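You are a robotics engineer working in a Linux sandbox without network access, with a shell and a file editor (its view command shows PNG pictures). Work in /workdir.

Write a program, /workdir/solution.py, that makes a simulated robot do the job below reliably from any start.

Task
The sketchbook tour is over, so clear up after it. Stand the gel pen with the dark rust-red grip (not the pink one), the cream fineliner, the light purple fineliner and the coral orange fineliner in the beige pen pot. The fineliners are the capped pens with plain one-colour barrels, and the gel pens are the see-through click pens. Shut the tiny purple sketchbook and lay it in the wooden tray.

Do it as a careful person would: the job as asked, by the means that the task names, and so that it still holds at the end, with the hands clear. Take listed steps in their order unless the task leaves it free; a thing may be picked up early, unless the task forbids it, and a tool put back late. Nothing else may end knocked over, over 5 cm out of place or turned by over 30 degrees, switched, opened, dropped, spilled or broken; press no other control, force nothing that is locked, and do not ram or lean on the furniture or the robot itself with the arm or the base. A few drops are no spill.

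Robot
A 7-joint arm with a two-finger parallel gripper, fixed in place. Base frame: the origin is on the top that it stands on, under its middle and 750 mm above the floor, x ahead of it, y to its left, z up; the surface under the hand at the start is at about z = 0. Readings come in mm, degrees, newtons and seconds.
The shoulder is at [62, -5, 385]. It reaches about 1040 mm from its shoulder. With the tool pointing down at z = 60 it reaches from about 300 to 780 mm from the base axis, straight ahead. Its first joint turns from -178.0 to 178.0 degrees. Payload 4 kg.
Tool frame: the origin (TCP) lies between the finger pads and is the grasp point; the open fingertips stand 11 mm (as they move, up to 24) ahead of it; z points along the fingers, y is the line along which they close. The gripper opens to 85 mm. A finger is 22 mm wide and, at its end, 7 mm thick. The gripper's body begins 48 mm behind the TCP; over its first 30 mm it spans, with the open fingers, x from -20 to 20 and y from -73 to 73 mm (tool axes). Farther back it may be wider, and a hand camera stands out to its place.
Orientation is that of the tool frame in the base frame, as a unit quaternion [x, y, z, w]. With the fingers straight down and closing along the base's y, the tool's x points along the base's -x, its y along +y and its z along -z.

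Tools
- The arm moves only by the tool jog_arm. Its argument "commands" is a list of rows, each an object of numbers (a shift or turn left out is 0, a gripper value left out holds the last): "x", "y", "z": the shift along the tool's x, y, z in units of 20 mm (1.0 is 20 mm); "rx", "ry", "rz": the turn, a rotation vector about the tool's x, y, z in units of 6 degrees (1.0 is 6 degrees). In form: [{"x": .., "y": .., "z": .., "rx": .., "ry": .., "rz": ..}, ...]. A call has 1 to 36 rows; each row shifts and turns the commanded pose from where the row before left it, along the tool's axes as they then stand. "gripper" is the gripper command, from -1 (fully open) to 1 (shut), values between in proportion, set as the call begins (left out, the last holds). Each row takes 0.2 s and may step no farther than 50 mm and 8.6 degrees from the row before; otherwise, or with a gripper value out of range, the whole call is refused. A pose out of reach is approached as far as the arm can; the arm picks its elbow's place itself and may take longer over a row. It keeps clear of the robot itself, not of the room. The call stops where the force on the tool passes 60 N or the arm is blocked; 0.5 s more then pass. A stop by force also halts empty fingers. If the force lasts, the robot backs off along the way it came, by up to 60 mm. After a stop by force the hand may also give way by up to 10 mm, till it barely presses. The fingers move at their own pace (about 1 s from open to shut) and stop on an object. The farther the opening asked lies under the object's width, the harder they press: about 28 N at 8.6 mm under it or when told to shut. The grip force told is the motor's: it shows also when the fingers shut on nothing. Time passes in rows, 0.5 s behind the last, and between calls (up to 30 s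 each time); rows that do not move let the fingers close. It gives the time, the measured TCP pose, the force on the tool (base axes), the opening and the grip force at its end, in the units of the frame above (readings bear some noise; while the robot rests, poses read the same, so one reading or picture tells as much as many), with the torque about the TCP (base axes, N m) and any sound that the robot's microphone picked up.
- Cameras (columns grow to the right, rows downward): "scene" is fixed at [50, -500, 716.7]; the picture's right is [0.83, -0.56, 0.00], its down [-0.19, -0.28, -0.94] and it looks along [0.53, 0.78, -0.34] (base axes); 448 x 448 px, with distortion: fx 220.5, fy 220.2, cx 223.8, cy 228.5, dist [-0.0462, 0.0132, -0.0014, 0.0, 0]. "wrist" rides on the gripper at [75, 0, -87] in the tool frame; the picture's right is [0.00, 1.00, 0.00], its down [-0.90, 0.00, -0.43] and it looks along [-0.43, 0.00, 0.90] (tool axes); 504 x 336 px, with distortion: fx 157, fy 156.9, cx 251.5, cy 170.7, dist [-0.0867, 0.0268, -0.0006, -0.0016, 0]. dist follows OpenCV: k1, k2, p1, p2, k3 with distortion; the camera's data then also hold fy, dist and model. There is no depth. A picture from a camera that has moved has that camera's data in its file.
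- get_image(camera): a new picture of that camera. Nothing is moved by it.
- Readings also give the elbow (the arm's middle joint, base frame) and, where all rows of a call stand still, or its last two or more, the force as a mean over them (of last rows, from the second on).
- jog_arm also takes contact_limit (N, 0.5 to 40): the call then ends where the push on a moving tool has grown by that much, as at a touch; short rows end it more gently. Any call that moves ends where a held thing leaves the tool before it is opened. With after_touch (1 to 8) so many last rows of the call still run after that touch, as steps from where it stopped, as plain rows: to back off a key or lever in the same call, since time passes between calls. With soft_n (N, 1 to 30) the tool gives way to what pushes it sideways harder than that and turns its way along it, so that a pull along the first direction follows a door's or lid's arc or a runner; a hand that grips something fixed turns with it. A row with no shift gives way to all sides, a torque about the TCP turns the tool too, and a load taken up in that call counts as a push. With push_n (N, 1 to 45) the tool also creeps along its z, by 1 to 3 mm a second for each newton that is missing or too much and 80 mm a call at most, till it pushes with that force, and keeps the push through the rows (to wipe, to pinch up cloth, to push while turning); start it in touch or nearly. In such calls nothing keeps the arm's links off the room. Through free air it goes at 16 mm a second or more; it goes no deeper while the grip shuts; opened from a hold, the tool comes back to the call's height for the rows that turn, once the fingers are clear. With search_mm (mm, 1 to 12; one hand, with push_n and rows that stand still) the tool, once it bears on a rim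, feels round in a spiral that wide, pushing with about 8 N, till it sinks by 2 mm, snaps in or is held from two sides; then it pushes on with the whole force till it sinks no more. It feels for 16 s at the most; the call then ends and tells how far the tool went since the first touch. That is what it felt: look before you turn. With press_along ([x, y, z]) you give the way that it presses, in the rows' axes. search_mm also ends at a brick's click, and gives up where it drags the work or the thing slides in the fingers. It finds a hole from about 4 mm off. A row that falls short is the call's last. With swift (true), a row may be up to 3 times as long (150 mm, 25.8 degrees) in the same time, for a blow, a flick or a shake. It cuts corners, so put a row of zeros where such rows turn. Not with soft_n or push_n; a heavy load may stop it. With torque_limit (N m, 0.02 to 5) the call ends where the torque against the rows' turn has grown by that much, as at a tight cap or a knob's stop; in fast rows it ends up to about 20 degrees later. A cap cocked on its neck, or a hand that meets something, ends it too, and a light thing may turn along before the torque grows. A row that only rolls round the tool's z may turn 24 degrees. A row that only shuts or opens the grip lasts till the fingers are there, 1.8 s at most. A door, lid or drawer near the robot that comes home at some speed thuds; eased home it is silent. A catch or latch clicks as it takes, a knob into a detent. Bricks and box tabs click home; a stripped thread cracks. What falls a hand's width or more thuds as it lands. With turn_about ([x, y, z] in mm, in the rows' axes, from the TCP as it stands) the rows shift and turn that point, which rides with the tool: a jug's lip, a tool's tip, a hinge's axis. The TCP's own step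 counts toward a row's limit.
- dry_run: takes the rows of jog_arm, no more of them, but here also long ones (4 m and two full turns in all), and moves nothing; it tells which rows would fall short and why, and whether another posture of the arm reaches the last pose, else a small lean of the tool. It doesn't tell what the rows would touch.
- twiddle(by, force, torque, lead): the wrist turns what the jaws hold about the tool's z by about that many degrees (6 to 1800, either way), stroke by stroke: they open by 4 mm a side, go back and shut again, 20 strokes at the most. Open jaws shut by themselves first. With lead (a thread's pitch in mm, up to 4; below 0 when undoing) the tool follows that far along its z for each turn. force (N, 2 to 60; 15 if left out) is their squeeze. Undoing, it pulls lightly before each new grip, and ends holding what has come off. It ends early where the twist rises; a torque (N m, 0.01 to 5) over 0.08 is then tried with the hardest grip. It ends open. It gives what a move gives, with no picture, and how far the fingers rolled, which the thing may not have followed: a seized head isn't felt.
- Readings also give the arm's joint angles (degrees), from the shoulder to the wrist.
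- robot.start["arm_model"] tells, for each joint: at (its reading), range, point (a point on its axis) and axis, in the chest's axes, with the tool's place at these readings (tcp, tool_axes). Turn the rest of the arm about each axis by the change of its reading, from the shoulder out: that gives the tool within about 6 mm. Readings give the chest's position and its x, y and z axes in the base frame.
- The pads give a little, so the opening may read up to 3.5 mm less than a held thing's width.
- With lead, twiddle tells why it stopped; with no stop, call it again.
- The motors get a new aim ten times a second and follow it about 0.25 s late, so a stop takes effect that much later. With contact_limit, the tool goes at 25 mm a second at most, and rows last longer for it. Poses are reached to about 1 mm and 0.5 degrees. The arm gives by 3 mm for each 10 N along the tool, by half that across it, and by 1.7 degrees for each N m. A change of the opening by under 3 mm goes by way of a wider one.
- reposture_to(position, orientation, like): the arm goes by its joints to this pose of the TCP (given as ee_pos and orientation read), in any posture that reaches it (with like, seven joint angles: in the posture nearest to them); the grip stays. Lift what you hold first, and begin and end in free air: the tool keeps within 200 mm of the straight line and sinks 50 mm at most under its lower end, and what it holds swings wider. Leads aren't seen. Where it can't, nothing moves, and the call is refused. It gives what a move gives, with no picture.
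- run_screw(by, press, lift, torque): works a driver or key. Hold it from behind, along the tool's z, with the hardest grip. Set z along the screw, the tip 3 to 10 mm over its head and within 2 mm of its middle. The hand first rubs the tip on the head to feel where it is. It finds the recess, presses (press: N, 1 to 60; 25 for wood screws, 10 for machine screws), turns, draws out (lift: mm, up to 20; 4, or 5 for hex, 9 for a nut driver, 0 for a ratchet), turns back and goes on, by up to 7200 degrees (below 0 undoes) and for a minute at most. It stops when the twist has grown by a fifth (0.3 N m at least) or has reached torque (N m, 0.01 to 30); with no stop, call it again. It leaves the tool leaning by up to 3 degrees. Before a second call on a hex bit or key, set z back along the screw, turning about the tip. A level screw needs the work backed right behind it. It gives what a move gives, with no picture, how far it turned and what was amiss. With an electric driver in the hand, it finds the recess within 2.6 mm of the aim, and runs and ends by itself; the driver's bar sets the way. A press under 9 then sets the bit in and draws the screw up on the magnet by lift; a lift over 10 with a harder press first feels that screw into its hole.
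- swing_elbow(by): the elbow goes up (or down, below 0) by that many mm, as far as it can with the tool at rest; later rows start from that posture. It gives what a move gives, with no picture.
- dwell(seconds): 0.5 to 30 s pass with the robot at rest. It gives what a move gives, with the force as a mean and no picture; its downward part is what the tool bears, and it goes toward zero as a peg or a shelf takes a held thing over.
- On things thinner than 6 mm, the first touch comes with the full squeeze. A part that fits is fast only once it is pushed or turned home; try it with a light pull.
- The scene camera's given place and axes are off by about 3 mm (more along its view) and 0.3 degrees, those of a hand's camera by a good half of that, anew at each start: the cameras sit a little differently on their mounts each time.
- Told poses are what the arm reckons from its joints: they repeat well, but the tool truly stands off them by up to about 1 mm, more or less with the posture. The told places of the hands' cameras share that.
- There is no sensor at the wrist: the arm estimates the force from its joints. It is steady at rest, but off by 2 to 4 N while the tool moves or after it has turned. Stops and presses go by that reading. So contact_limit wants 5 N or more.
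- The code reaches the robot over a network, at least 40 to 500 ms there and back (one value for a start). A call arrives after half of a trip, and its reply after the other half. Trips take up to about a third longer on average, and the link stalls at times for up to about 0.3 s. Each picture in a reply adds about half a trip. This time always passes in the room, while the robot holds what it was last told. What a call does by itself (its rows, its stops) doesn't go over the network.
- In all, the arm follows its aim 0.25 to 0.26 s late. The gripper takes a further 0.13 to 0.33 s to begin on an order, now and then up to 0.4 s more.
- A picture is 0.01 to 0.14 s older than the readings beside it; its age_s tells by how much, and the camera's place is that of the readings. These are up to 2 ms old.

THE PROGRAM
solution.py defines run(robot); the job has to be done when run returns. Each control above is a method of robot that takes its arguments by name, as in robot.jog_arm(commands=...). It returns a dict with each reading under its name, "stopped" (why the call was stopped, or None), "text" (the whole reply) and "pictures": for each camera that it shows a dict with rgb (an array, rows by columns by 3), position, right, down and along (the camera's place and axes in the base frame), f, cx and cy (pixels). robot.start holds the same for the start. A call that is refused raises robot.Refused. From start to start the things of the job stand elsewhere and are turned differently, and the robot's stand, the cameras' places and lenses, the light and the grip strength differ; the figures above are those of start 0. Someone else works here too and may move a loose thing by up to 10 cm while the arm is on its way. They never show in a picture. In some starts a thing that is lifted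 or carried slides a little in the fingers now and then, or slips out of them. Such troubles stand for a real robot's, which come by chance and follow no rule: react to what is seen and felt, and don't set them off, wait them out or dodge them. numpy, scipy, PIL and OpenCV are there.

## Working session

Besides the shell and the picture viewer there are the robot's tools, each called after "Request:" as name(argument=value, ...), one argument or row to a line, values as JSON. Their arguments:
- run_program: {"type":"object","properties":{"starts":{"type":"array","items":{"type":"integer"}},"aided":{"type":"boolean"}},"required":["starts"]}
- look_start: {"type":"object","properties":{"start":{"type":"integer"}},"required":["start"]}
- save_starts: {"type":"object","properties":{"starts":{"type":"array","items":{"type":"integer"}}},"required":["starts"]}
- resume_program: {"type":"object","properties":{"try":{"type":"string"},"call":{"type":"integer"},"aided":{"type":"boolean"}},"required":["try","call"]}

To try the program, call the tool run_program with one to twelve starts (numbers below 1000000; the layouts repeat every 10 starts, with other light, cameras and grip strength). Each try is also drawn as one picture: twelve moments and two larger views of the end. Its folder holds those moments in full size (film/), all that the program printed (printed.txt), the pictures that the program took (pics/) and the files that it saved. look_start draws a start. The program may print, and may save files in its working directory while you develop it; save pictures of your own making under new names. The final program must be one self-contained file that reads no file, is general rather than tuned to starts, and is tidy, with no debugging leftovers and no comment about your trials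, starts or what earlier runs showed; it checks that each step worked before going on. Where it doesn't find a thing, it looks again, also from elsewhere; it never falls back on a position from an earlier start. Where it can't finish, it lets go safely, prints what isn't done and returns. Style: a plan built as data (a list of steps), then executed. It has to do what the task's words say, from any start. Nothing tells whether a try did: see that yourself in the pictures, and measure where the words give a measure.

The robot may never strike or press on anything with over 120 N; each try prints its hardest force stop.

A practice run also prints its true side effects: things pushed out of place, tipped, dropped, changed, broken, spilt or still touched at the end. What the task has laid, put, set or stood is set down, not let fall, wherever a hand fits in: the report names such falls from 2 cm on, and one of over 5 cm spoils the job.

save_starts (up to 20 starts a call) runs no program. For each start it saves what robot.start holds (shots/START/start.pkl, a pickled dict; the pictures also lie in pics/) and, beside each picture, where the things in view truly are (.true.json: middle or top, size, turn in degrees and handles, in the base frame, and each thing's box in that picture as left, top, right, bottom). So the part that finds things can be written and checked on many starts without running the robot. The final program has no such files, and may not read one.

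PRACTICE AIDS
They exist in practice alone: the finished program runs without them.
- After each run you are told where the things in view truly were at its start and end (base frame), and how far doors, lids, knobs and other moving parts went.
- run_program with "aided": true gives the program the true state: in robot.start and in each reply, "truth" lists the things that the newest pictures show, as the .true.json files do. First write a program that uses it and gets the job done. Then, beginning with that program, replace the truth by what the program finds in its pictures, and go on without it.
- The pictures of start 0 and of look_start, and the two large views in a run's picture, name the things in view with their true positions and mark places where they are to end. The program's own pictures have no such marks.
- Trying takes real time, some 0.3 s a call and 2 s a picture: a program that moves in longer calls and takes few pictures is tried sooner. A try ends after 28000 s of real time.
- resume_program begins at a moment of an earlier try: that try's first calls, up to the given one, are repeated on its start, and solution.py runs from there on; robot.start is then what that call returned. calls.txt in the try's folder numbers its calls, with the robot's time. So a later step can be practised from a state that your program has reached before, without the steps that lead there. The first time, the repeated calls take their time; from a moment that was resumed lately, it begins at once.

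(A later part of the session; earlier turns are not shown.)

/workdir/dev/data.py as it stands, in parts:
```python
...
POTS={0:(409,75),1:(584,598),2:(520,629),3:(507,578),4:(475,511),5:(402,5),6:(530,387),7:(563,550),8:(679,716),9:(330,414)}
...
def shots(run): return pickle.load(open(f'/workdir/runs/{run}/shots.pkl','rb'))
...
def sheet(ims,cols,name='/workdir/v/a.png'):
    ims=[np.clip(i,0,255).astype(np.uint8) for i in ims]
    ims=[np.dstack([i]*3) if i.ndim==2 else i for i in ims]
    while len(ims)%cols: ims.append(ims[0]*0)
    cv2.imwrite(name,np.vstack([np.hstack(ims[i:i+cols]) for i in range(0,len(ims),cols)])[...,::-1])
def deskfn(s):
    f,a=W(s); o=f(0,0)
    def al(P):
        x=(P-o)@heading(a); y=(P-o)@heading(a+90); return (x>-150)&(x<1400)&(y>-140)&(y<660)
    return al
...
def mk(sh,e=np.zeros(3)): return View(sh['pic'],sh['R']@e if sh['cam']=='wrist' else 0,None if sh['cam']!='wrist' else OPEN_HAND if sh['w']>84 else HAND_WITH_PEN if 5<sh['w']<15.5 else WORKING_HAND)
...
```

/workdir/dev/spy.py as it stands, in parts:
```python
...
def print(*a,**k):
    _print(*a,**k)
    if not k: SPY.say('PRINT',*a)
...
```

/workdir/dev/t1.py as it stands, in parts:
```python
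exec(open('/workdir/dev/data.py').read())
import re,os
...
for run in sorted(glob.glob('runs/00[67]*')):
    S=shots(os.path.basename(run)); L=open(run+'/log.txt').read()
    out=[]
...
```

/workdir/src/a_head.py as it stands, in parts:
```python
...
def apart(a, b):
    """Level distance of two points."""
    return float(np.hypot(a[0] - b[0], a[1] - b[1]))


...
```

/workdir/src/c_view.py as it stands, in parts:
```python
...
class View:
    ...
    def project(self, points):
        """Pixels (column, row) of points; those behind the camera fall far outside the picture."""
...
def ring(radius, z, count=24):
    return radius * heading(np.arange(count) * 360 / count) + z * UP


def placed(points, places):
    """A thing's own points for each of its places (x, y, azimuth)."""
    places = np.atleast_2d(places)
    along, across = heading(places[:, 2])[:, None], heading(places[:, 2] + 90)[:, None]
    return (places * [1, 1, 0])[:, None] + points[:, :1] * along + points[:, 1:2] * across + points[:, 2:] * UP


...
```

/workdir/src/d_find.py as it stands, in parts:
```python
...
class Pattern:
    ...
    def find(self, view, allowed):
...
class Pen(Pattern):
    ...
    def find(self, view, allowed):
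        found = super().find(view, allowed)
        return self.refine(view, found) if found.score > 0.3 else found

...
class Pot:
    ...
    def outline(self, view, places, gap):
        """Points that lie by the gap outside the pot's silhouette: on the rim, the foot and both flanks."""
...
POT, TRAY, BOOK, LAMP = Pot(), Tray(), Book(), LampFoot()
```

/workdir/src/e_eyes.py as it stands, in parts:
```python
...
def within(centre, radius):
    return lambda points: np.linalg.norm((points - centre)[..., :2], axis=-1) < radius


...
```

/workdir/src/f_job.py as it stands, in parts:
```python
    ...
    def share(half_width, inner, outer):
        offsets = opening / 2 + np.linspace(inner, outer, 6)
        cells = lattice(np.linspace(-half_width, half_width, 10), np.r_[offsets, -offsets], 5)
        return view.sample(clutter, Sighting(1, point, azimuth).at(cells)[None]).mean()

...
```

Request:
run_program(
  starts=[18,19,25,28,17,30],
  aided=true,
)

```text
start 18: the program ran to its end; ended at 294 s after 163 calls; force stops 0; side effects: none; picture: runs/008_start18/film.png
truly, at the start (base frame, mm): gel pen middle [531.0, 134.0, 6.0], turned -97.0 degrees; pen pot middle [679.0, 716.0, 44.0], turned -161.0 degrees; fineliner pen middle [696.0, 312.0, 5.0], turned -168.0 degrees; fineliner pen middle [674.0, 295.0, 5.0], turned -179.0 degrees; fineliner pen middle [663.0, 332.0, 5.0], turned 0.0 degrees; tiny sketchbook cover middle [560.0, 270.0, 18.0], turned to 115.0 degrees (shut 0.0, open 180.0); wooden display tray middle [357.0, 315.0, 9.0], turned -136.0 degrees; gel pen middle [521.0, 194.0, 7.0], turned 93.0 degrees; light gel pen middle [521.0, 158.0, 6.0], turned -92.0 degrees; navy gel pen middle [543.0, 173.0, 6.0],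 turned -89.0 degrees; cobalt gel pen middle [546.0, 222.0, 7.0], turned 106.0 degrees; lamp arm middle [875.0, 142.0, 428.0], turned to -0.0 degrees (shut 0.0, open 50.0); fourteenth tiny sketchbook leaf middle [578.0, 289.0, 9.0], turned to -0.0 degrees (shut 0.0, open 180.0); fineliner pen middle [635.0, 268.0, 5.0], turned 165.0 degrees; pen cap middle [664.0, 274.0, 6.0], turned 0.0 degrees; tiny notebook cover middle [438.0, 10.0, 7.0], turned to -0.0 degrees (shut 0.0, open 180.0)
truly, at the end (base frame, mm): gel pen middle [685.0, 720.0, 58.0], turned -57.0 degrees; pen pot middle [679.0, 716.0, 44.0], turned -161.0 degrees; fineliner pen middle [678.0, 732.0, 69.0], turned -31.0 degrees; fineliner pen middle [701.0, 725.0, 74.0], turned -32.0 degrees; fineliner pen middle [670.0, 738.0, 74.0], turned -35.0 degrees; tiny sketchbook cover middle [358.0, 313.0, 15.0], turned to 2.8 degrees (shut 0.0, open 180.0); tiny sketchbook middle [359.0, 313.0, 8.0], turned -135.0 degrees; wooden display tray middle [357.0, 315.0, 9.0], turned -136.0 degrees; coral pen button middle [453.0, 189.0, 5.0], slid to -0.0 (shut 0.0, open 6.0); cobalt pen button middle [480.0, 203.0, 5.0], slid to -0.0 (shut 0.0, open 6.0); gel pen middle [521.0, 194.0, 7.0], turned 93.0 degrees; drawing card middle [329.0, 96.0, 0.0], turned -131.0 degrees; cobalt gel pen middle [546.0, 222.0, 7.0], turned 106.0 degrees; light gel pen middle [521.0, 159.0, 6.0], turned -91.0 degrees; drawing card middle [244.0, 18.0, 0.0], turned -142.0 degrees; tiny notebook cover middle [438.0, 10.0, 7.0], turned to -0.0 degrees (shut 0.0, open 180.0)
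truly, parts that move: tiny sketchbook cover turns from 0 (shut) to 180 (open) degrees: 115 at the start, -0 to 115 on the way, 2.8 at the end; lamp arm turns from 0 (shut) to 50 (open) degrees: -0 at the start, -0 to -0 on the way, -0 at the end; fourteenth tiny sketchbook leaf turns from 0 (shut) to 180 (open) degrees: -0 at the start, -0 to -0 on the way, -0 at the end; tiny notebook cover turns from 0 (shut) to 180 (open) degrees: -0 at the start, -0 to -0 on the way, -0 at the end; tiny sketchbook charm turns from -70 (shut) to 70 (open) degrees: 0 at the start, -70 to 2 on the way, -0 at the end; sky pen button slides from 0 (shut) to 6 (open) mm: -0 at the start, -0 to -0 on the way, -0 at the end; rust pen button slides from 0 (shut) to 6 (open) mm: -0 at the start, -0 to -0 on the way, -0 at the end; navy pen button slides from 0 (shut) to 6 (open) mm: -0 at the start, -0 to -0 on the way, -0 at the end
All done.

start 19: the program ran to its end; ended at 421 s after 198 calls; force stops 0; side effects: none; picture: runs/008_start19/film.png
truly, at the start (base frame, mm): gel pen middle [531.0, 134.0, 6.0], turned -97.0 degrees; pen pot middle [330.0, 414.0, 44.0], turned -157.0 degrees; fineliner pen middle [696.0, 312.0, 5.0], turned -168.0 degrees; fineliner pen middle [674.0, 295.0, 5.0], turned -179.0 degrees; fineliner pen middle [663.0, 332.0, 5.0], turned 0.0 degrees; tiny sketchbook cover middle [560.0, 270.0, 18.0], turned to 115.0 degrees (shut 0.0, open 180.0); tiny sketchbook middle [579.0, 289.0, 3.0], turned -134.0 degrees; wooden display tray middle [161.0, 288.0, 9.0], turned -165.0 degrees; light gel pen middle [521.0, 158.0, 6.0], turned -92.0 degrees; navy gel pen middle [543.0, 173.0, 6.0], turned -89.0 degrees; gel pen middle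 [521.0, 193.0, 7.0], turned 93.0 degrees; cobalt gel pen middle [546.0, 222.0, 7.0], turned 106.0 degrees; tiny notebook cover middle [438.0, 10.0, 7.0], turned to -0.0 degrees (shut 0.0, open 180.0); fourteenth tiny sketchbook leaf middle [578.0, 289.0, 9.0], turned to -0.0 degrees (shut 0.0, open 180.0); fineliner pen middle [635.0, 268.0, 5.0], turned 165.0 degrees; pen cap middle [664.0, 274.0, 6.0], turned 0.0 degrees
truly, at the end (base frame, mm): gel pen middle [326.0, 420.0, 58.0], turned 7.0 degrees; pen pot middle [330.0, 414.0, 44.0], turned -157.0 degrees; fineliner pen middle [312.0, 418.0, 69.0], turned -41.0 degrees; fineliner pen middle [327.0, 436.0, 73.0], turned 26.0 degrees; fineliner pen middle [305.0, 412.0, 75.0], turned 28.0 degrees; tiny sketchbook cover middle [170.0, 293.0, 21.0], turned to 23.3 degrees (shut 0.0, open 180.0); tiny sketchbook middle [171.0, 290.0, 8.0], turned 104.0 degrees; wooden display tray middle [161.0, 288.0, 9.0], turned -165.0 degrees; drawing card middle [329.0, 95.0, 0.0], turned -131.0 degrees; gel pen middle [521.0, 193.0, 7.0], turned 93.0 degrees; drawing card middle [244.0, 18.0, 0.0], turned -142.0 degrees; light gel pen middle [521.0, 158.0, 6.0], turned -92.0 degrees; cobalt gel pen middle [546.0, 222.0, 7.0], turned 106.0 degrees; navy gel pen middle [543.0, 173.0, 6.0], turned -89.0 degrees; tiny notebook cover middle [438.0, 10.0, 7.0], turned to -0.0 degrees (shut 0.0, open 180.0); tin lid middle [354.0, -85.0, 26.0], turned -125.0 degrees
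truly, parts that move: tiny sketchbook cover turns from 0 (shut) to 180 (open) degrees: 115 at the start, -0 to 115 on the way, 23.3 at the end; tiny notebook cover turns from 0 (shut) to 180 (open) degrees: -0 at the start, -0 to -0 on the way, -0 at the end; fourteenth tiny sketchbook leaf turns from 0 (shut) to 180 (open) degrees: -0 at the start, -0 to 30.7 on the way, 20.2 at the end; tiny sketchbook charm turns from -70 (shut) to 70 (open) degrees: 0 at the start, -70 to 2 on the way, -0 at the end; sky pen button slides from 0 (shut) to 6 (open) mm: -0 at the start, -0 to -0 on the way, -0 at the end; rust pen button slides from 0 (shut) to 6 (open) mm: -0 at the start, -0 to -0 on the way, -0 at the end; cobalt pen button slides from 0 (shut) to 6 (open) mm: -0 at the start, -0 to -0 on the way, -0 at the end; navy pen button slides from 0 (shut) to 6 (open) mm: -0 at the start, -0 to -0 on the way, -0 at the end
Setback in 'lay the sketchbook in the tray': the wooden tray does not stay where it was seen
All done.

start 25: the program ran to its end; ended at 403 s after 223 calls; force stops 0; side effects: none; picture: runs/008_start25/film.png
truly, at the start (base frame, mm): gel pen middle [630.0, 280.0, 6.0], turned 38.0 degrees; pen pot middle [402.0, 5.0, 44.0], turned 176.0 degrees; fineliner pen middle [387.0, 272.0, 5.0], turned -33.0 degrees; fineliner pen middle [415.0, 268.0, 5.0], turned -44.0 degrees; fineliner pen middle [397.0, 234.0, 5.0], turned 135.0 degrees; tiny sketchbook cover middle [513.0, 205.0, 18.0], turned to 115.0 degrees (shut 0.0, open 180.0); tiny sketchbook middle [486.0, 205.0, 3.0], turned 1.0 degrees; wooden display tray middle [823.0, -76.0, 9.0], turned -29.0 degrees; lamp arm middle [381.0, 518.0, 428.0], turned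 to -0.0 degrees (shut 0.0, open 50.0); fourteenth tiny sketchbook leaf middle [486.0, 205.0, 9.0], turned to -0.0 degrees (shut 0.0, open 180.0); fineliner pen middle [462.0, 259.0, 5.0], turned -60.0 degrees; pen cap middle [437.0, 276.0, 6.0], turned 135.0 degrees; pen cap middle [416.0, 233.0, 6.0], turned -60.0 degrees; cobalt gel pen middle [557.0, 229.0, 7.0], turned -119.0 degrees; navy gel pen middle [594.0, 261.0, 6.0], turned 46.0 degrees; pen cap middle [375.0, 228.0, 6.0], turned -44.0 degrees
truly, at the end (base frame, mm): pen pot middle [402.0, 5.0, 44.0], turned 176.0 degrees; fineliner pen middle [394.0, -18.0, 74.0], turned -166.0 degrees; tiny sketchbook cover middle [822.0, -75.0, 20.0], turned to 21.9 degrees (shut 0.0, open 180.0); tiny sketchbook middle [823.0, -73.0, 8.0], turned -120.0 degrees; wooden display tray middle [824.0, -76.0, 9.0], turned -29.0 degrees; drawing card middle [800.0, 165.0, 0.0], turned 4.0 degrees; drawing card middle [915.0, 160.0, 0.0], turned -7.0 degrees; gel pen middle [595.0, 232.0, 7.0], turned -132.0 degrees; light gel pen middle [619.0, 257.0, 6.0], turned 43.0 degrees; picture card middle [1035.0, 165.0, 0.0], turned 9.0 degrees; cobalt gel pen middle [557.0, 229.0, 7.0], turned -119.0 degrees; tiny notebook cover middle [783.0, 302.0, 7.0], turned to -0.0 degrees (shut 0.0, open 180.0); tiny notebook middle [784.0, 303.0, 3.0], turned -8.0 degrees; navy gel pen middle [594.0, 261.0, 6.0], turned 46.0 degrees; tin lid middle [910.0, 310.0, 26.0], turned 10.0 degrees; tiny notebook charm middle [810.0, 329.0, 5.0], turned to 0.0 degrees (shut -70.0, open 70.0)
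truly, parts that move: tiny sketchbook cover turns from 0 (shut) to 180 (open) degrees: 115 at the start, -0 to 115 on the way, 21.9 at the end; lamp arm turns from 0 (shut) to 50 (open) degrees: -0 at the start, -0 to -0 on the way, -0 at the end; fourteenth tiny sketchbook leaf turns from 0 (shut) to 180 (open) degrees: -0 at the start, -0 to -0 on the way, -0 at the end; cobalt pen button slides from 0 (shut) to 6 (open) mm: -0 at the start, -0 to -0 on the way, -0 at the end; coral pen button slides from 0 (shut) to 6 (open) mm: -0 at the start, -0 to -0 on the way, -0 at the end; tiny notebook cover turns from 0 (shut) to 180 (open) degrees: -0 at the start, -0 to -0 on the way, -0 at the end; tiny sketchbook charm turns from -70 (shut) to 70 (open) degrees: 0 at the start, -70 to 5.6 on the way, -0 at the end; navy pen button slides from 0 (shut) to 6 (open) mm: -0 at the start, -0 to -0 on the way, -0 at the end
Setback in 'lay the sketchbook in the tray': a move fell short
Setback in 'lay the sketchbook in the tray': a move was stopped (stopped in row 3: the held thing left the tool; the commanded pose is now the measured one)
All done.

start 28: the program ran to its end; ended at 425 s after 218 calls; force stops 0; side effects: none; picture: runs/008_start28/film.png
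truly, at the start (base frame, mm): gel pen middle [531.0, 134.0, 6.0], turned -97.0 degrees; pen pot middle [679.0, 716.0, 44.0], turned -161.0 degrees; fineliner pen middle [696.0, 312.0, 5.0], turned -168.0 degrees; fineliner pen middle [674.0, 295.0, 5.0], turned -179.0 degrees; fineliner pen middle [663.0, 332.0, 5.0], turned 0.0 degrees; tiny sketchbook cover middle [560.0, 270.0, 18.0], turned to 115.0 degrees (shut 0.0, open 180.0); wooden display tray middle [357.0, 315.0, 9.0], turned -136.0 degrees
truly, at the end (base frame, mm): gel pen middle [686.0, 719.0, 58.0], turned -40.0 degrees; pen pot middle [679.0, 716.0, 44.0], turned -161.0 degrees; fineliner pen middle [684.0, 736.0, 72.0], turned -29.0 degrees; fineliner pen middle [703.0, 722.0, 74.0], turned -34.0 degrees; fineliner pen middle [676.0, 740.0, 76.0], turned -26.0 degrees; tiny sketchbook cover middle [356.0, 313.0, 16.0], turned to 3.7 degrees (shut 0.0, open 180.0); wooden display tray middle [357.0, 315.0, 9.0], turned -136.0 degrees; coral pen button middle [453.0, 189.0, 5.0], slid to -0.0 (shut 0.0, open 6.0); cobalt pen button middle [480.0, 203.0, 5.0], slid to -0.0 (shut 0.0, open 6.0); gel pen middle [521.0, 193.0, 7.0], turned 93.0 degrees; drawing card middle [329.0, 95.0, 0.0], turned -131.0 degrees; cobalt gel pen middle [546.0, 222.0, 7.0], turned 106.0 degrees; light gel pen middle [521.0, 159.0, 6.0], turned -91.0 degrees; navy gel pen middle [543.0, 173.0, 6.0], turned -89.0 degrees; fineliner pen middle [634.0, 267.0, 5.0], turned 167.0 degrees; drawing card middle [244.0, 18.0, 0.0], turned -142.0 degrees
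truly, parts that move: tiny sketchbook cover turns from 0 (shut) to 180 (open) degrees: 115 at the start, -0 to 115 on the way, 3.7 at the end; fourteenth tiny sketchbook leaf turns from 0 (shut) to 180 (open) degrees: -0 at the start, -0 to -0 on the way, -0 at the end; embosser lever turns from -14 (shut) to 0 (open) degrees: -14 at the start, -14 to -14 on the way, -14 at the end; stapler lever turns from -9 (shut) to 0 (open) degrees: -9 at the start, -9 to -9 on the way, -9 at the end; tiny notebook cover turns from 0 (shut) to 180 (open) degrees: -0 at the start, -0 to -0 on the way, -0 at the end; lamp arm turns from 0 (shut) to 50 (open) degrees: -0 at the start, -0 to -0 on the way, -0 at the end; tiny sketchbook charm turns from -70 (shut) to 70 (open) degrees: 0 at the start, -70 to 1.8 on the way, -0 at the end; navy pen button slides from 0 (shut) to 6 (open) mm: -0 at the start, -0 to -0 on the way, -0 at the end
Setback in 'find the pen pot': the pen pot is nowhere to be seen
All done.

start 17: the program ran to its end; ended at 313 s after 164 calls; force stops 0; side effects: none; picture: runs/008_start17/film.png
truly, at the start (base frame, mm): gel pen middle [531.0, 134.0, 6.0], turned -97.0 degrees; pen pot middle [563.0, 550.0, 44.0], turned -150.0 degrees; fineliner pen middle [696.0, 312.0, 5.0], turned -168.0 degrees; fineliner pen middle [674.0, 295.0, 5.0], turned -179.0 degrees; fineliner pen middle [663.0, 332.0, 5.0], turned 0.0 degrees; tiny sketchbook cover middle [560.0, 270.0, 18.0], turned to 115.0 degrees (shut 0.0, open 180.0); wooden display tray middle [216.0, 287.0, 9.0], turned -73.0 degrees; tin lid middle [354.0, -85.0, 26.0], turned -125.0 degrees; tiny notebook cover middle [438.0, 10.0, 7.0], turned to -0.0 degrees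 (shut 0.0, open 180.0); round tin middle [354.0, -85.0, 14.0], turned -125.0 degrees; stapler lever middle [492.0, -266.0, 35.0], turned to -9.0 degrees (shut -9.0, open 0.0); eraser middle [262.0, -148.0, 6.0], turned -65.0 degrees; fineliner pen middle [659.0, -65.0, 5.0], turned 47.0 degrees; stapler middle [495.0, -269.0, 17.0], turned -135.0 degrees; drawing card middle [329.0, 96.0, 0.0], turned -131.0 degrees; fineliner pen middle [669.0, -43.0, 5.0], turned 46.0 degrees
truly, at the end (base frame, mm): gel pen middle [565.0, 556.0, 58.0], turned -28.0 degrees; pen pot middle [563.0, 550.0, 44.0], turned -150.0 degrees; fineliner pen middle [553.0, 564.0, 70.0], turned -77.0 degrees; fineliner pen middle [575.0, 569.0, 73.0], turned 2.0 degrees; fineliner pen middle [542.0, 562.0, 74.0], turned -10.0 degrees; tiny sketchbook cover middle [208.0, 307.0, 14.0], turned to 0.0 degrees (shut 0.0, open 180.0); tiny sketchbook middle [207.0, 307.0, 8.0], turned 107.0 degrees; wooden display tray middle [217.0, 287.0, 9.0], turned -73.0 degrees; drawing card middle [329.0, 96.0, 0.0], turned -131.0 degrees; drawing card middle [244.0, 18.0, 0.0], turned -142.0 degrees; gel pen middle [521.0, 194.0, 7.0], turned 93.0 degrees; light gel pen middle [521.0, 158.0, 6.0], turned -92.0 degrees; cobalt gel pen middle [546.0, 222.0, 7.0], turned 106.0 degrees; navy gel pen middle [543.0, 173.0, 6.0], turned -89.0 degrees; tiny notebook cover middle [438.0, 10.0, 7.0], turned to -0.0 degrees (shut 0.0, open 180.0); tin lid middle [354.0, -85.0, 26.0], turned -125.0 degrees
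truly, parts that move: tiny sketchbook cover turns from 0 (shut) to 180 (open) degrees: 115 at the start, -0 to 115 on the way, 0 at the end; tiny notebook cover turns from 0 (shut) to 180 (open) degrees: -0 at the start, -0 to -0 on the way, -0 at the end; stapler lever turns from -9 (shut) to 0 (open) degrees: -9 at the start, -9 to -9 on the way, -9 at the end; fourteenth tiny sketchbook leaf turns from 0 (shut) to 180 (open) degrees: -0 at the start, -0 to -0 on the way, -0 at the end; lamp arm turns from 0 (shut) to 50 (open) degrees: -0 at the start, -0 to -0 on the way, -0 at the end; tiny sketchbook charm turns from -70 (shut) to 70 (open) degrees: 0 at the start, -70 to 5.3 on the way, -0 at the end; navy pen button slides from 0 (shut) to 6 (open) mm: -0 at the start, -0 to -0 on the way, -0 at the end; sky pen button slides from 0 (shut) to 6 (open) mm: -0 at the start, -0 to -0 on the way, -0 at the end
All done.

start 30: the program ran to its end; ended at 332 s after 168 calls; force stops 0; side effects: none; picture: runs/008_start30/film.png
truly, at the start (base frame, mm): gel pen middle [730.0, 280.0, 6.0], turned 38.0 degrees; pen pot middle [409.0, 75.0, 44.0], turned 96.0 degrees; fineliner pen middle [487.0, 272.0, 5.0], turned -33.0 degrees; fineliner pen middle [515.0, 268.0, 5.0], turned -44.0 degrees; fineliner pen middle [497.0, 234.0, 5.0], turned 135.0 degrees; tiny sketchbook cover middle [613.0, 205.0, 18.0], turned to 115.0 degrees (shut 0.0, open 180.0); tiny sketchbook middle [586.0, 205.0, 3.0], turned 1.0 degrees; wooden display tray middle [897.0, 31.0, 9.0], turned -15.0 degrees; paint dish middle [200.0, 315.0, 7.0], turned 0.0 degrees; lid middle [50.0, 610.0, 210.0], turned 0.0 degrees; paint dish middle [138.0, 327.0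, 7.0], turned 0.0 degrees; rinsing glass middle [90.0, 450.0, 46.0], turned 0.0 degrees; lamp arm middle [481.0, 518.0, 428.0], turned to -0.0 degrees (shut 0.0, open 50.0); paint dish middle [76.0, 339.0, 7.0], turned 0.0 degrees; lamp cord middle [376.0, 470.0, 11.0]; art brush middle [100.0, 235.0, 5.0], turned 176.0 degrees
truly, at the end (base frame, mm): pen pot middle [409.0, 75.0, 44.0], turned 96.0 degrees; fineliner pen middle [410.0, 51.0, 74.0], turned -145.0 degrees; tiny sketchbook cover middle [854.0, 43.0, 14.0], turned to -0.0 degrees (shut 0.0, open 180.0); wooden display tray middle [897.0, 32.0, 9.0], turned -15.0 degrees; drawing card middle [900.0, 165.0, 0.0], turned 4.0 degrees; gel pen middle [695.0, 232.0, 7.0], turned -132.0 degrees; cobalt gel pen middle [657.0, 229.0, 7.0], turned -119.0 degrees; light gel pen middle [719.0, 257.0, 6.0], turned 44.0 degrees; navy gel pen middle [694.0, 261.0, 6.0], turned 46.0 degrees; drawing card middle [1015.0, 160.0, 0.0], turned -7.0 degrees; tiny notebook cover middle [883.0, 302.0, 7.0], turned to -0.0 degrees (shut 0.0, open 180.0); tiny notebook middle [884.0, 303.0, 3.0], turned -8.0 degrees; fineliner pen middle [565.0, 258.0, 5.0], turned -56.0 degrees; tiny notebook charm middle [910.0, 329.0, 5.0], turned to 0.0 degrees (shut -70.0, open 70.0); tin lid middle [1010.0, 310.0, 26.0], turned 10.0 degrees; round tin middle [1010.0, 310.0, 14.0], turned 10.0 degrees
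truly, parts that move: tiny sketchbook cover turns from 0 (shut) to 180 (open) degrees: 115 at the start, -0 to 115 on the way, -0 at the end; lamp arm turns from 0 (shut) to 50 (open) degrees: -0 at the start, -0 to -0 on the way, -0 at the end; fourteenth tiny sketchbook leaf turns from 0 (shut) to 180 (open) degrees: -0 at the start, -0 to -0 on the way, -0 at the end; tiny sketchbook charm turns from -70 (shut) to 70 (open) degrees: 0 at the start, -70 to 0.4 on the way, -0 at the end; tiny notebook cover turns from 0 (shut) to 180 (open) degrees: -0 at the start, -0 to -0 on the way, -0 at the end; navy pen button slides from 0 (shut) to 6 (open) mm: -0 at the start, -0 to -0 on the way, -0 at the end; sky pen button slides from 0 (shut) to 6 (open) mm: -0 at the start, -0 to -0 on the way, -0 at the end; rust pen button slides from 0 (shut) to 6 (open) mm: -0 at the start, -0 to -0 on the way, -0 at the end
All done.
```

```bash
cd /workdir; cat > dev/book.py <<'E'
exec(open('/workdir/dev/data.py').read())
import re,os
np.set_printoptions(precision=0)
for run in sys.argv[1:]:
    S=shots(os.path.basename(run)); L=open(run+'/log.txt').read().split('STEP lay')[1]; print('==',run)
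    for l in L.splitlines()[1:]:
        if 'choose' in l and 'None' in l: continue
        m=re.match(r'\s+shot (\d+) wrist',l)
        if m:
            sh=S[int(m[1])]; T={t['name']:t for t in sh['truth'] or []}
            c=T.get('tiny sketchbook cover')
            if c: print('   #',m[1],sh['R'].T@(np.array(c['centre'])-sh['p']),[v for k,v in c.items() if k in('angle','value','at','turned_to','joint')] or {k:v for k,v in c.items() if k not in('name','centre','box')})
        elif l.startswith('  rep') and 'left' not in l: continue
        else: print(re.sub(r' q \[.*?\]','',l).replace('tiny sketchbook','book').replace('wooden ','').replace("'gripper': ",'g').replace("'contact_limit': ",'c')[:105])
E
python dev/book.py runs/008_start19 | head -75
```

```text
== runs/008_start19
   # 35 [64.  2. 83.] {'handles': [[593.0, 304.0, 10.0]], 'moves': 'turns', 'axis': [0.72, -0.69, 0.0], 'pivot': [570.0, 280.0, 5.0], 'now': -0.0, 'shut_open': [0.0, 180.0]}
    find book 0.96 [583.1 292.6   0. ] az 45.6 c 0 0.9s
    choose cost 0 (np.float64(38.0), 0) [ 35.  56.   0.  75.  -0.  48. -80.] 0.0s
   # 36 [64.  2. 93.] {'handles': [[593.0, 304.0, 10.0]], 'moves': 'turns', 'axis': [0.72, -0.69, 0.0], 'pivot': [570.0, 280.0, 5.0], 'now': -0.0, 'shut_open': [0.0, 180.0]}
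    find book 0.96 [582.5 292.4   0. ] az 45.6 c 0 0.9s
  jog {g-0.13} 275.0 [536.5, 338.4, 101.6] F [-1.0, -1.6, 1.0] w 48.4  
  jog  276.3 [583.0, 292.2, 66.1] F [-0.1, -1.2, 0.7] w 48.4  
   # 37 [-1.  1. 57.] {'handles': [[593.0, 304.0, 10.0]], 'moves': 'turns', 'axis': [0.72, -0.69, 0.0], 'pivot': [570.0, 280.0, 5.0], 'now': -0.0, 'shut_open': [0.0, 180.0]}
    stays book True 0.0s
  jog  277.9 [582.4, 292.4, 42.7] F [-1.3, -2.1, 0.3] w 48.4  
  jog {c6.0} 280.7 [582.4, 292.2, 21.0] F [-1.1, -0.5, 4.6] w 48.9  
  jog  281.7 [582.2, 292.1, 21.1] F [0.5, 0.3, -0.2] w 48.4  
  jog {g1.0} 283.5 [582.3, 292.3, 23.1] F [-0.3, 0.9, 3.6] w 37.7  
  jog  284.6 [582.2, 291.9, 36.3] F [1.2, -0.1, -1.0] w 37.7  
  jog  286.0 [581.4, 292.4, 96.3] F [-0.8, 0.4, -1.0] w 37.7  
   # 38 [ 1.  1. 11.] {'handles': [[241.0, 295.0, 158.0]], 'moves': 'turns', 'axis': [-0.97, -0.26, 0.0], 'pivot': [233.0, 323.0, 141.0], 'now': 32.2, 'shut_open': [0.0, 180.0]}
    find tray 0.85 [137.7 282.9   0. ] az 15.0 c 0 0.2s
   # 39 [ 2.  1. 11.] {'handles': [[239.0, 239.0, 182.0]], 'moves': 'turns', 'axis': [-0.93, 0.26, 0.26], 'pivot': [242.0, 269.0, 165.0], 'now': 34.7, 'shut_open': [0.0, 180.0]}
    find tray 0.92 [160.3 288.1   0. ] az 14.8 c 0 0.1s
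   # 40 [ 1.  1. 11.] {'handles': [[244.0, 294.0, 158.0]], 'moves': 'turns', 'axis': [-0.97, -0.26, 0.0], 'pivot': [237.0, 323.0, 141.0], 'now': 36.1, 'shut_open': [0.0, 180.0]}
    find tray 0.85 [174.2 292.1   0. ] az 15.0 c 0 0.2s
   # 41 [ 2.  0. 11.] {'handles': [[286.0, 232.0, 198.0]], 'moves': 'turns', 'axis': [-0.93, 0.36, 0.0], 'pivot': [296.0, 259.0, 181.0], 'now': 36.6, 'shut_open': [0.0, 180.0]}
    find tray 0.94 [156.1 288.6   0. ] az 14.2 c 0 0.2s
   # 42 [ 1.  0. 10.] {'handles': [[240.0, 294.0, 158.0]], 'moves': 'turns', 'axis': [-0.97, -0.24, 0.0], 'pivot': [233.0, 322.0, 141.0], 'now': 37.3, 'shut_open': [0.0, 180.0]}
    find tray 0.85 [137.7 282.9   0. ] az 14.8 c 0 0.2s
   # 43 [ 2.  1. 11.] {'handles': [[239.0, 239.0, 182.0]], 'moves': 'turns', 'axis': [-0.93, 0.25, 0.25], 'pivot': [242.0, 268.0, 165.0], 'now': 38.4, 'shut_open': [0.0, 180.0]}
    find tray 0.92 [160.1 288.4   0. ] az 15.0 c 0 0.2s
   # 44 [ 1.  1. 11.] {'handles': [[244.0, 296.0, 158.0]], 'moves': 'turns', 'axis': [-0.97, -0.26, 0.0], 'pivot': [236.0, 324.0, 141.0], 'now': 39.8, 'shut_open': [0.0, 180.0]}
    find tray 0.85 [139.3 283.7   0. ] az 14.8 c 0 0.2s
PRINT Setback in 'lay the sketchbook in the tray': the tray does not stay where it was seen
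  jog {g1.0} 321.4 [241.1, 309.9, 161.8] F [1.5, 5.8, -0.5] w 32.8  
  jog  322.3 [240.9, 310.2, 180.8] F [2.6, 4.8, -1.8] w 32.8  
  jog {c6.0} 342.0 [582.3, 292.5, 62.8] F [0.6, -2.0, 0.8] w 32.5  
  jog {c6.0} 346.1 [583.3, 293.2, 27.2] F [-2.1, 0.7, 0.6] w 32.5 stopped in row 16: the force on the too
  jog {g-0.13} 347.5 [582.6, 292.8, 27.3] F [-0.6, -1.7, 0.1] w 48.9  
  jog  349.2 [582.1, 293.0, 157.5] F [-0.7, 0.4, 0.6] w 48.9  
  jog {g-1.0} 350.8 [582.4, 293.2, 157.5] F [-0.2, 0.3, 1.6] w 85.3  
   # 45 [65.  2. 76.] {'handles': [[592.0, 302.0, 24.0]], 'moves': 'turns', 'axis': [0.72, -0.7, 0.0], 'pivot': [572.0, 282.0, 5.0], 'now': 25.6, 'shut_open': [0.0, 180.0]}
    find book 0.96 [584.4 294.8   0. ] az 45.6 c 0 1.0s
    choose cost 22 (np.float64(38.0), 0) [ 35.  56.   0.  75.  -0.  49. -80.] 0.0s
   # 46 [66.  5. 85.] {'handles': [[592.0, 302.0, 24.0]], 'moves': 'turns', 'axis': [0.72, -0.7, 0.0], 'pivot': [572.0, 282.0, 5.0], 'now': 25.6, 'shut_open': [0.0, 180.0]}
    find book 0.96 [583.7 294.5   0. ] az 47.1 c 0 1.0s
  jog {g-0.13} 362.5 [537.3, 340.4, 101.6] F [-1.4, 1.0, -0.4] w 48.4  
  jog  363.9 [584.5, 294.4, 66.3] F [-1.2, 0.0, -0.8] w 48.4  
   # 47 [-0.  5. 50.] {'handles': [[592.0, 302.0, 24.0]], 'moves': 'turns', 'axis': [0.72, -0.7, 0.0], 'pivot': [572.0, 282.0, 5.0], 'now': 25.6, 'shut_open': [0.0, 180.0]}
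    stays book True 0.0s
  jog  365.4 [583.4, 294.0, 41.9] F [-0.5, -0.4, -0.1] w 48.4  
  jog {c6.0} 368.2 [584.6, 294.8, 21.1] F [0.1, 0.2, 3.8] w 48.4  
  jog  369.2 [584.1, 294.8, 22.3] F [1.6, 0.0, -0.4] w 48.4  
  jog {g1.0} 371.2 [585.3, 294.9, 25.6] F [1.7, -0.2, 4.9] w 32.8  
  jog  372.4 [583.9, 294.0, 37.2] F [-0.6, 2.7, -0.8] w 32.8  
  jog  373.8 [584.3, 294.2, 97.4] F [1.6, 0.6, -0.4] w 32.8  
   # 48 [ 0.  1. 11.] {'handles': [[223.0, 290.0, 158.0]], 'moves': 'turns', 'axis': [-0.97, -0.25, 0.0], 'pivot': [216.0, 319.0, 141.0], 'now': 24.6, 'shut_open': [0.0, 180.0]}
    find tray 0.95 [160.3 289.2   0. ] az 14.8 c 0 0.2s
   # 49 [ 1.  0. 11.] {'handles': [[274.0, 234.0, 199.0]], 'moves': 'turns', 'axis': [-0.95, 0.32, 0.0], 'pivot': [284.0, 262.0, 182.0], 'now': 28.7, 'shut_open': [0.0, 180.0]}
    find tray 0.93 [157.  288.5   0. ] az 15.0 c 0 0.2s
   # 50 [ 1.  0. 11.] {'handles': [[241.0, 295.0, 158.0]], 'moves': 'turns', 'axis': [-0.97, -0.26, 0.0], 'pivot': [234.0, 323.0, 141.0], 'now': 30.5, 'shut_open': [0.0, 180.0]}
    find tray 0.85 [136.4 282.7   0. ] az 15.0 c 0 0.2s
   # 51 [ 1.  1. 11.] {'handles': [[239.0, 239.0, 182.0]], 'moves': 'turns', 'axis': [-0.93, 0.25, 0.26], 'pivot': [242.0, 269.0, 165.0], 'now': 32.3, 'shut_open': [0.0, 180.0]}
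    find tray 0.92 [162.  289.7   0. ] az 14.5 c 0 0.1s
   # 52 [ 1.  0. 11.] {'handles': [[246.0, 296.0, 158.0]], 'moves': 'turns', 'axis': [-0.97, -0.25, 0.0], 'pivot': [239.0, 324.0, 141.0], 'now': 33.9, 'shut_open': [0.0, 180.0]}
    find tray 0.86 [173.5 292.4   0. ] az 14.8 c 0 0.2s
  jog  401.2 [173.9, 291.7, 73.3] F [2.3, 4.7, 0.6] w 32.5  
   # 53 [-0.  0. 10.] {'handles': [[178.0, 277.0, 70.0]], 'moves': 'turns', 'axis': [-0.97, -0.26, 0.0], 'pivot': [170.0, 305.0, 53.0], 'now': 36.2, 'shut_open': [0.0, 180.0]}
    stays tray True 0.0s
  jog  402.9 [160.9, 298.2, 47.5] F [0.3, 4.9, -0.1] w 32.5  
  jog {c6.0} 405.7 [171.2, 292.8, 30.9] F [1.2, -0.8, 1.1] w 32.8 stopped in row 10: the force on the too
  jog {g-0.13} 407.0 [171.1, 292.8, 30.8] F [1.0, -1.2, 1.3] w 48.1  
  jog  408.8 [171.1, 293.3, 101.1] F [2.1, 0.7, -0.3] w 48.1  
  jog {g-1.0} 410.5 [171.1, 293.4, 101.0] F [2.2, 0.7, 0.1] w 84.8  
   # 54 [74. -1. 76.] {'handles': [[174.0, 278.0, 28.0]], 'moves': 'turns', 'axis': [-0.97, -0.25, 0.0], 'pivot': [167.0, 306.0, 10.0], 'now': 23.3, 'shut_open': [0.0, 180.0]}
    find book 0.91 [168.8 291.    5. ] az 102.4 c 0 0.7s
   # 55 [130.  -2. 182.] {'handles': [[174.0, 278.0, 28.0]], 'moves': 'turns', 'axis': [-0.97, -0.25, 0.0], 'pivot': [167.0, 306.0, 10.0], 'now': 23.3, 'shut_open': [0.0, 180.0]}
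    find tray 0.87 [157.2 288.    0. ] az 15.0 c 0 0.2s
```

```bash
cd /workdir; sed -i "s/,\[v for k,v in c.items() if k in.*$/,c['now'])/" dev/book.py; python dev/book.py runs/008_start25 | grep -v "g-0.13\|stays\|choose" | cut -c1-90 | sed -n 6,62p;  python dev/book.py runs/008_start{17,18,28,30} | grep "#\|==\|{g1\|{c6" | cut -c1-62 | tr -s ' ' | tr '\n' ';' | sed 's/==/\n/g'; echo; sed -n '1,/STEP find the tray/p' runs/008_start28/log.txt | grep "find pen\|PRINT" | cut -c17-46 | tr -s ' '| tr '\n' ';'
```

```text
  jog  261.8 [485.2, 205.6, 66.5] F [1.1, 0.4, 0.3] w 47.9  
   # 39 [-1. -0. 57.] -0.0
  jog  262.8 [485.7, 205.3, 41.7] F [-0.9, 0.6, 0.8] w 47.9  
  jog {c6.0} 265.4 [486.4, 204.6, 21.6] F [-0.3, 0.4, 3.4] w 47.9  
  jog  266.2 [485.6, 205.0, 21.7] F [0.6, 0.3, -0.7] w 47.9  
  jog {g1.0} 267.7 [486.2, 205.2, 23.3] F [-0.3, 0.6, 1.2] w 37.6  
  jog  268.7 [485.8, 205.2, 37.2] F [1.5, 0.2, -1.0] w 37.6  
  jog  269.9 [485.9, 205.3, 97.2] F [0.6, 1.0, -0.7] w 37.6  
   # 40 [-0.  0. 15.] 2.3
    find tray 0.86 [815. -72.   0.] az 151.0 c 0 0.2s
   # 41 [-0. -0. 15.] 2.3
    find tray 0.92 [825.6 -77.    0. ] az 150.5 c 0 0.2s
   # 42 [-1.  0. 15.] 2.4
    find tray 0.86 [814.9 -71.1   0. ] az 150.8 c 0 0.2s
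   # 43 [-0. -1. 15.] 2.4
    find tray 0.92 [826.1 -76.8   0. ] az 150.8 c 0 0.2s
   # 44 [-0.  1. 15.] 2.4
    find tray 0.85 [841.6 -85.5   0. ] az 151.0 c 0 0.2s
   # 45 [-1.  0. 15.] 2.4
    find tray 0.94 [826.6 -77.6   0. ] az 150.2 c 0 0.2s
   # 46 [-1.  1. 15.] 2.4
    find tray 0.86 [817.4 -72.4   0. ] az 150.2 c 0 0.2s
  jog  298.6 [779.9, -51.8, 73.0] F [0.9, -0.1, -0.6] w 36.7  
   # 47 [-1.  1. 15.] 2.4
  jog  300.2 [787.0, -63.7, 47.7] F [0.1, -0.9, -0.9] w 36.7  
  jog {c6.0} 303.2 [782.8, -51.3, 30.5] F [0.7, -0.9, 3.1] w 36.7  
  jog  307.2 [780.8, -51.1, 94.8] F [0.5, 1.1, -0.9] w 48.5  
PRINT Setback in 'lay the sketchbook in the tray': a move fell short
  jog  308.5 [780.2, -51.3, 169.2] F [-0.5, 1.3, -1.5] w 48.5  
  jog {g-1.0} 309.9 [780.4, -51.6, 169.7] F [-0.2, 2.1, -0.8] w 85.2  
   # 48 [222. 359.  77.] 2.5
    find book 0.20 [587.6 240.    0. ] az 67.1 c 100 0.5s
  shot 49 scene
    find book 0.96 [485.6 205.2   0. ] az 179.7 c 0 1.2s
    find book 0.00 [0. 0. 0.] az 180.0 c 0 0.0s
    find book 0.00 [0. 0. 0.] az 180.0 c 0 0.0s
    find book 0.00 [0. 0. 0.] az 180.0 c 0 0.0s
    find book 0.20 [587.6 240.    0. ] az 67.1 c 100 0.4s
    find book 0.61 [786.9 -31.7   5. ] az 42.7 c 90 1.0s
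   # 50 [212. 361. 256.] 2.5
    find book 1.00 [823.4 -63.9   5. ] az -31.1 c 179 1.2s
   # 51 [23. -9. 82.] 2.5
    find book 0.91 [783.5 -49.8   5. ] az 240.2 c 0 0.7s
   # 52 [67.  2. 92.] 2.5
    find book 0.91 [784.6 -50.9   5. ] az 241.8 c 0 0.8s
  jog  339.1 [779.4, -48.8, 73.2] F [-0.2, 0.3, -0.5] w 48.5  
   # 53 [-12.   1.  57.] 2.5
  jog  340.9 [779.8, -48.9, 49.2] F [1.5, 1.4, 0.5] w 48.5  
  jog {c6.0} 343.8 [780.3, -47.5, 29.0] F [-0.1, -2.4, 0.7] w 48.5 stopped in row 10: the 
  jog  344.6 [779.9, -47.2, 32.4] F [-0.1, -0.8, -0.3] w 48.5  
  jog {g1.0} 346.6 [780.2, -47.2, 32.9] F [-1.4, 0.2, 3.1] w 36.7  
  jog  347.8 [779.5, -47.2, 46.4] F [-0.6, -1.6, -1.2] w 36.4  
  jog  349.2 [780.1, -47.6, 107.0] F [-0.3, -0.7, -2.2] w 36.4  
   # 54 [-1.  1. 19.] 0.2
    find tray 0.88 [821.3 -74.3   0. ] az 150.5 c 0 0.2s
  jog  353.0 [816.6, -71.8, 74.5] F [-0.4, -0.7, -1.4] w 36.4  
   # 55 [-2.  2. 20.] 0.2

 runs/008_start17; # 37 [65. 1. 83.] -0.0; # 38 [65. 0. 93.] -0.0; # 39 [ 1. 0. 57.] -0.0; jog {c6.0} 279.3 [581.1, 292.3, 20.8] F [-0.5, -1.2, 4.2] w ; jog {g1.0} 281.5 [581.5, 292.3, 23.0] F [-0.3, -0.4, 4.3] w ; # 40 [-1. 1. 14.] 0.0; # 41 [-1. 1. 13.] -0.0; jog {c6.0} 302.0 [207.0, 306.1, 28.5] F [1.3, 0.2, 0.2] w 36; # 42 [106. 1. 78.] 0.0; # 43 [ 75. 17. 188.] 0.0;
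 runs/008_start18; # 35 [63. 1. 84.] -0.0; # 36 [65. 3. 93.] -0.0; # 37 [-0. 2. 57.] -0.0; jog {c6.0} 270.2 [580.8, 291.4, 21.5] F [-0.2, 0.1, 1.1] w 4; jog {g1.0} 272.4 [580.8, 290.5, 24.4] F [-0.7, 0.8, 0.8] w 3; # 38 [-1. 2. 15.] 2.0; # 39 [-1. 1. 14.] 2.0; jog {c6.0} 283.0 [360.3, 313.3, 29.6] F [-0.7, -0.6, -0.2] w; # 40 [67. 1. 77.] 2.8; # 41 [ 60. 2. 188.] 2.8;
 runs/008_start28; # 61 [63. 2. 83.] -0.0; # 62 [66. 3. 93.] -0.0; # 63 [ 1. 0. 57.] -0.0; jog {c6.0} 397.9 [578.9, 290.8, 21.1] F [0.2, -0.9, 5.6] w 4; jog {g1.0} 400.4 [579.2, 290.8, 24.0] F [0.2, -1.2, 5.2] w 3; # 64 [-0. 0. 15.] 2.4; # 65 [-0. 0. 14.] 4.3; jog {c6.0} 412.5 [356.5, 313.4, 29.5] F [0.3, 0.1, 0.6] w 36; # 66 [67. 1. 76.] 3.7; # 67 [ 61. 1. 186.] 3.7;
 runs/008_start30; # 37 [65. -0. 83.] -0.0; # 38 [68. -0. 93.] -0.0; # 39 [-9. 1. 60.] -0.0; jog {c6.0} 298.0 [584.2, 199.0, 23.3] F [-1.7, -1.4, 3.3] w ; jog {g1.0} 300.8 [584.3, 198.8, 24.9] F [-0.6, -0.7, 1.3] w ; # 40 [ 1. -0. 16.] -0.0; # 41 [ 1. 0. 16.] -0.0; jog {c6.0} 318.4 [849.0, 42.9, 29.9] F [-1.5, -1.9, 3.8] w 3; # 42 [111. 1. 79.] -0.0; # 43 [ 85. -13. 188.] -0.0;
 0.72 [677.7 720.6 0. ] az 0; 0.50 [ 376.2 -350. 0. ] a; 0.70 [677.7 720.5 0. ] az 0; 0.73 [677.6 717.8 0. ] az 0; 0.65 [677.6 717.3 0. ] az 0; 0.41 [ 72.8 -279.2 0. ] a; 0.44 [305.8 529. 0. ] az 0; 0.84 [677.4 719.3 0. ] az 0; 0.64 [678.1 717.7 0. ] az 0; 0.36 [ 93.6 292.9 0. ] az 0; 0.42 [226.2 434.2 0. ] az 0; 0.78 [677. 721. 0.] az 0.0 ; 0.62 [677.4 717.2 0. ] az 0; 0.41 [306.3 488.9 0. ] az 0; 0.26 [664.6 4.1 0. ] az 0; 0.58 [ 425.5 -395.2 0. ] a; 0.38 [ 131.6 -276.2 0. ] a; 0.44 [899.2 55.1 0. ] az 0; 0.44 [ 423.6 -394.5 0. ] a; 0.42 [ 24.5 261.5 0. ] az 0; 0.36 [127.2 257. 0. ] az 0; 0.40 [910. 53.5 0. ] az 0; 0.49 [333.1 491.3 0. ] az 0; 0.53 [ 337. -484.8 0. ]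 a; 0.55 [ 341.7 -482.8 0. ] a; 0.51 [ 349.7 -480.3 0. ] a; 'find the pen pot': the pen p; 0.36 [127.2 257. 0. ] az 0; 0.40 [910. 53.5 0. ] az 0; 0.49 [333.1 491.3 0. ] az 0; 0.53 [ 337. -484.8 0. ] a; 0.55 [ 341.7 -482.8 0. ] a; 0.51 [ 349.7 -480.3 0. ] a; 0.72 [677.7 720.6 0. ] az 0; 0.74 [677.8 718.1 0. ] az 0; 0.66 [677.8 717.7 0. ] az 0;
```

```bash
cd /workdir; grep -B3 "STEP lay" runs/008_start19/log.txt | cut -c1-80; awk '{print}' runs/008_start19/calls.txt | sed -n '128,140p' | cut -c1-80;  grep -B3 "STEP lay" runs/008_start25/log.txt | cut -c1-80|head -1; grep -n "^1[23][0-9]" runs/008_start25/calls.txt | tail -12| cut -c1-60; grep -B8 "fell short" runs/008_start25/log.txt | grep "jog\|rep" | cut -c1-150
python - <<'E'
exec(open('/workdir/dev/data.py').read())
import re
S=shots('008_start28'); L=open('runs/008_start28/log.txt').read()
ims=[]
for m in list(re.finditer(r'shot (\d+) wrist\n\s+find pen pot (\S+) \[67',L))[:6]:
    sh=S[int(m[1])]; v=mk(sh); pl=np.array([[679,716,0.]]); share=v.share
    hollow = placed(np.vstack([ring(10, 88, 6), ring(22, 88, 12)]), pl)
    print(m[1],m[2],share("beige", placed(ring(35.5, 88), pl)),share("not desk", hollow),share("dark", hollow),share("not desk", POT.outline(v, pl, -4)),share("desk", POT.outline(v, pl, 6)))
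    c=v.project([679,716,44]).astype(int); im=np.pad(sh['pic']['rgb'],((60,60),(60,60),(0,0)))[c[1]:c[1]+120,c[0]:c[0]+120]; ims.append(cv2.resize(im,None,fx=2.5,fy=2.5,interpolation=cv2.INTER_CUBIC))
sheet(ims[:4],4)
E
```

```text
  rep  263.4 [516.7, 307.6, 92.1] F [0.3, -3.4, -0.6] w 85.3 q [ 34  54   0  84 
  shot 34 wrist
    find tiny sketchbook 0.96 [583.2 293.2   0. ] az 45.6 c 0 1.0s
STEP lay the sketchbook in the tray
128 268.3 s get_image
129 271.9 s reposture_to
130 272.2 s get_image
131 275.0 s jog_arm
132 276.3 s jog_arm
133 276.6 s get_image
134 277.9 s jog_arm
135 280.7 s jog_arm
136 281.7 s jog_arm
137 283.5 s jog_arm
138 284.6 s jog_arm
139 286.0 s jog_arm
140 296.2 s reposture_to
  rep  250.9 [466.1, 143.6, 91.8] F [0.6, 1.5, 0.6] w 85.2 q [ 19  44   0 110   
128:128 249.3 s jog_arm
129:129 250.9 s reposture_to
130:130 251.1 s get_image
131:131 254.8 s reposture_to
132:132 254.9 s get_image
133:133 257.9 s reposture_to
134:134 258.1 s get_image
135:135 260.6 s jog_arm
136:136 261.8 s jog_arm
137:137 261.9 s get_image
138:138 262.8 s jog_arm
139:139 265.4 s jog_arm
  jog  298.6 [779.9, -51.8, 73.0] F [0.9, -0.1, -0.6] w 36.7 q [ -4  81   2  21  -2  78 -25]  
  jog  300.2 [787.0, -63.7, 47.7] F [0.1, -0.9, -0.9] w 36.7 q [ -5  86   2  13  -2  80 -24]  
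  jog {'contact_limit': 6.0} 303.2 [782.8, -51.3, 30.5] F [0.7, -0.9, 3.1] w 36.7 q [ -4  86   2  19  -2  76 -25]  
  jog {'gripper': -0.13} 304.9 [782.6, -50.8, 30.5] F [0.4, 0.7, -0.4] w 48.5 q [ -4  86   2  19  -2  76 -25]  
  jog  307.2 [780.8, -51.1, 94.8] F [0.5, 1.1, -0.9] w 48.5 q [ -4  79   2  22  -2  79 -25]  
3 0.73 [0.72] [1.] [0.86] [0.59] [0.96]
4 0.65 [0.7] [1.] [0.84] [0.56] [1.]
7 0.84 [0.94] [1.] [0.71] [0.58] [0.85]
8 0.64 [0.7] [1.] [0.84] [0.57] [1.]
11 0.78 [0.99] [1.] [0.44] [0.63] [0.71]
12 0.62 [0.68] [1.] [0.83] [0.6] [1.]
```

View /workdir/v/a.png

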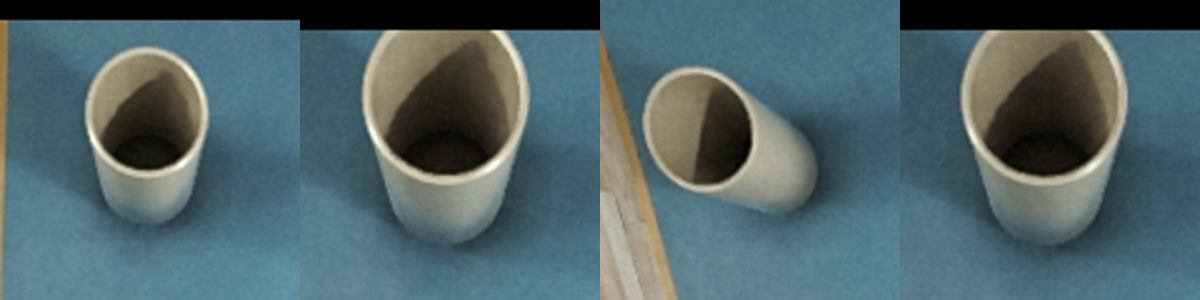

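```bash
cd /workdir; cat > dev/t2.py <<'E'
exec(open('/workdir/dev/data.py').read())
import os,re
def mkscore(kind):
    def score(self, view, places):
        share = view.share
        hollow = placed(np.vstack([ring(10, self.height, 6), ring(22, self.height, 12)]), places)
        inner=share("not desk", self.outline(view, places, -4))
        rim=share("beige", placed(ring(35.5, self.height), places))
        base=share("not desk", hollow) ** 2* np.minimum(1, 0.1 + 3 * share("dark", hollow))
        out=share("desk", self.outline(view, places, 6))
        if kind==0: return (rim*base*inner**2*out)**.5
        if kind==1: return (rim*base*np.minimum(1,inner/.75)**2*out)**.5
        if kind==2: return (rim*base*np.minimum(1,inner/.75)**2*out**2)**.5
        if kind==3: return (rim*base*inner*out**1.5)**.5
    return score
rng=np.random.default_rng(0)
V=[]
for run in sorted(glob.glob('runs/00[678]*')):
    s=int(run.split('start')[1]); S=shots(os.path.basename(run)); L=open(run+'/log.txt').read()
    first=[int(i) for i in re.findall(r'shot (\d+) wrist\n\s+find pen pot',L.split('STEP find the tray')[0])]
    pot=np.array([*POTS[s%10],0.])
    for i in first:
        v=mk(S[i]); px=v.project(pot)
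        if abs(px[0]-252)<25 and 30<px[1]<130: V.append((1,s,v,pot))
    hi=[i for i,sh in enumerate(S) if sh['cam']=='wrist' and sh['p'][2]>170 and sh['R'][2,2]<-.6]
    for i in rng.permutation(hi)[:(25 if s in(28,18) else 4)]: V.append((0,s,mk(S[i]),pot))
print(len(V))
for kind in range(4):
    Pot.score=mkscore(kind); T=[];F=[]
    for t,s,v,pot in V:
        d=deskfn(s)
        if t: r=POT.find(v,within(pot,130)); T.append(r.score if apart(r.centre,pot)<9 else -r.score)
        else: F.append(POT.find(v,lambda P:d(P)&~within(pot,110)(P)).score)
    print(kind,np.sort(T)[:8],np.median(T),np.sort(F)[::-1][:8])
E
time python dev/t2.py
```

```text
170
0 [0.65 0.65 0.66 0.66 0.67 0.68 0.68 0.73] 0.9925042688846588 [0.59 0.59 0.59 0.58 0.56 0.56 0.55 0.55]
1 [0.88 0.88 0.88 0.9  0.9  0.91 0.91 0.97] 0.9982016384601593 [0.72 0.7  0.7  0.7  0.67 0.66 0.66 0.65]
2 [0.88 0.88 0.88 0.9  0.9  0.91 0.91 0.97] 0.9969940185546875 [0.55 0.54 0.52 0.52 0.51 0.51 0.5  0.49]
3 [0.81 0.81 0.81 0.82 0.82 0.83 0.83 0.85] 0.9931357800960541 [0.57 0.57 0.55 0.53 0.53 0.53 0.53 0.53]
real	1m39.290s
user	1m26.806s
sys	0m15.752s
```

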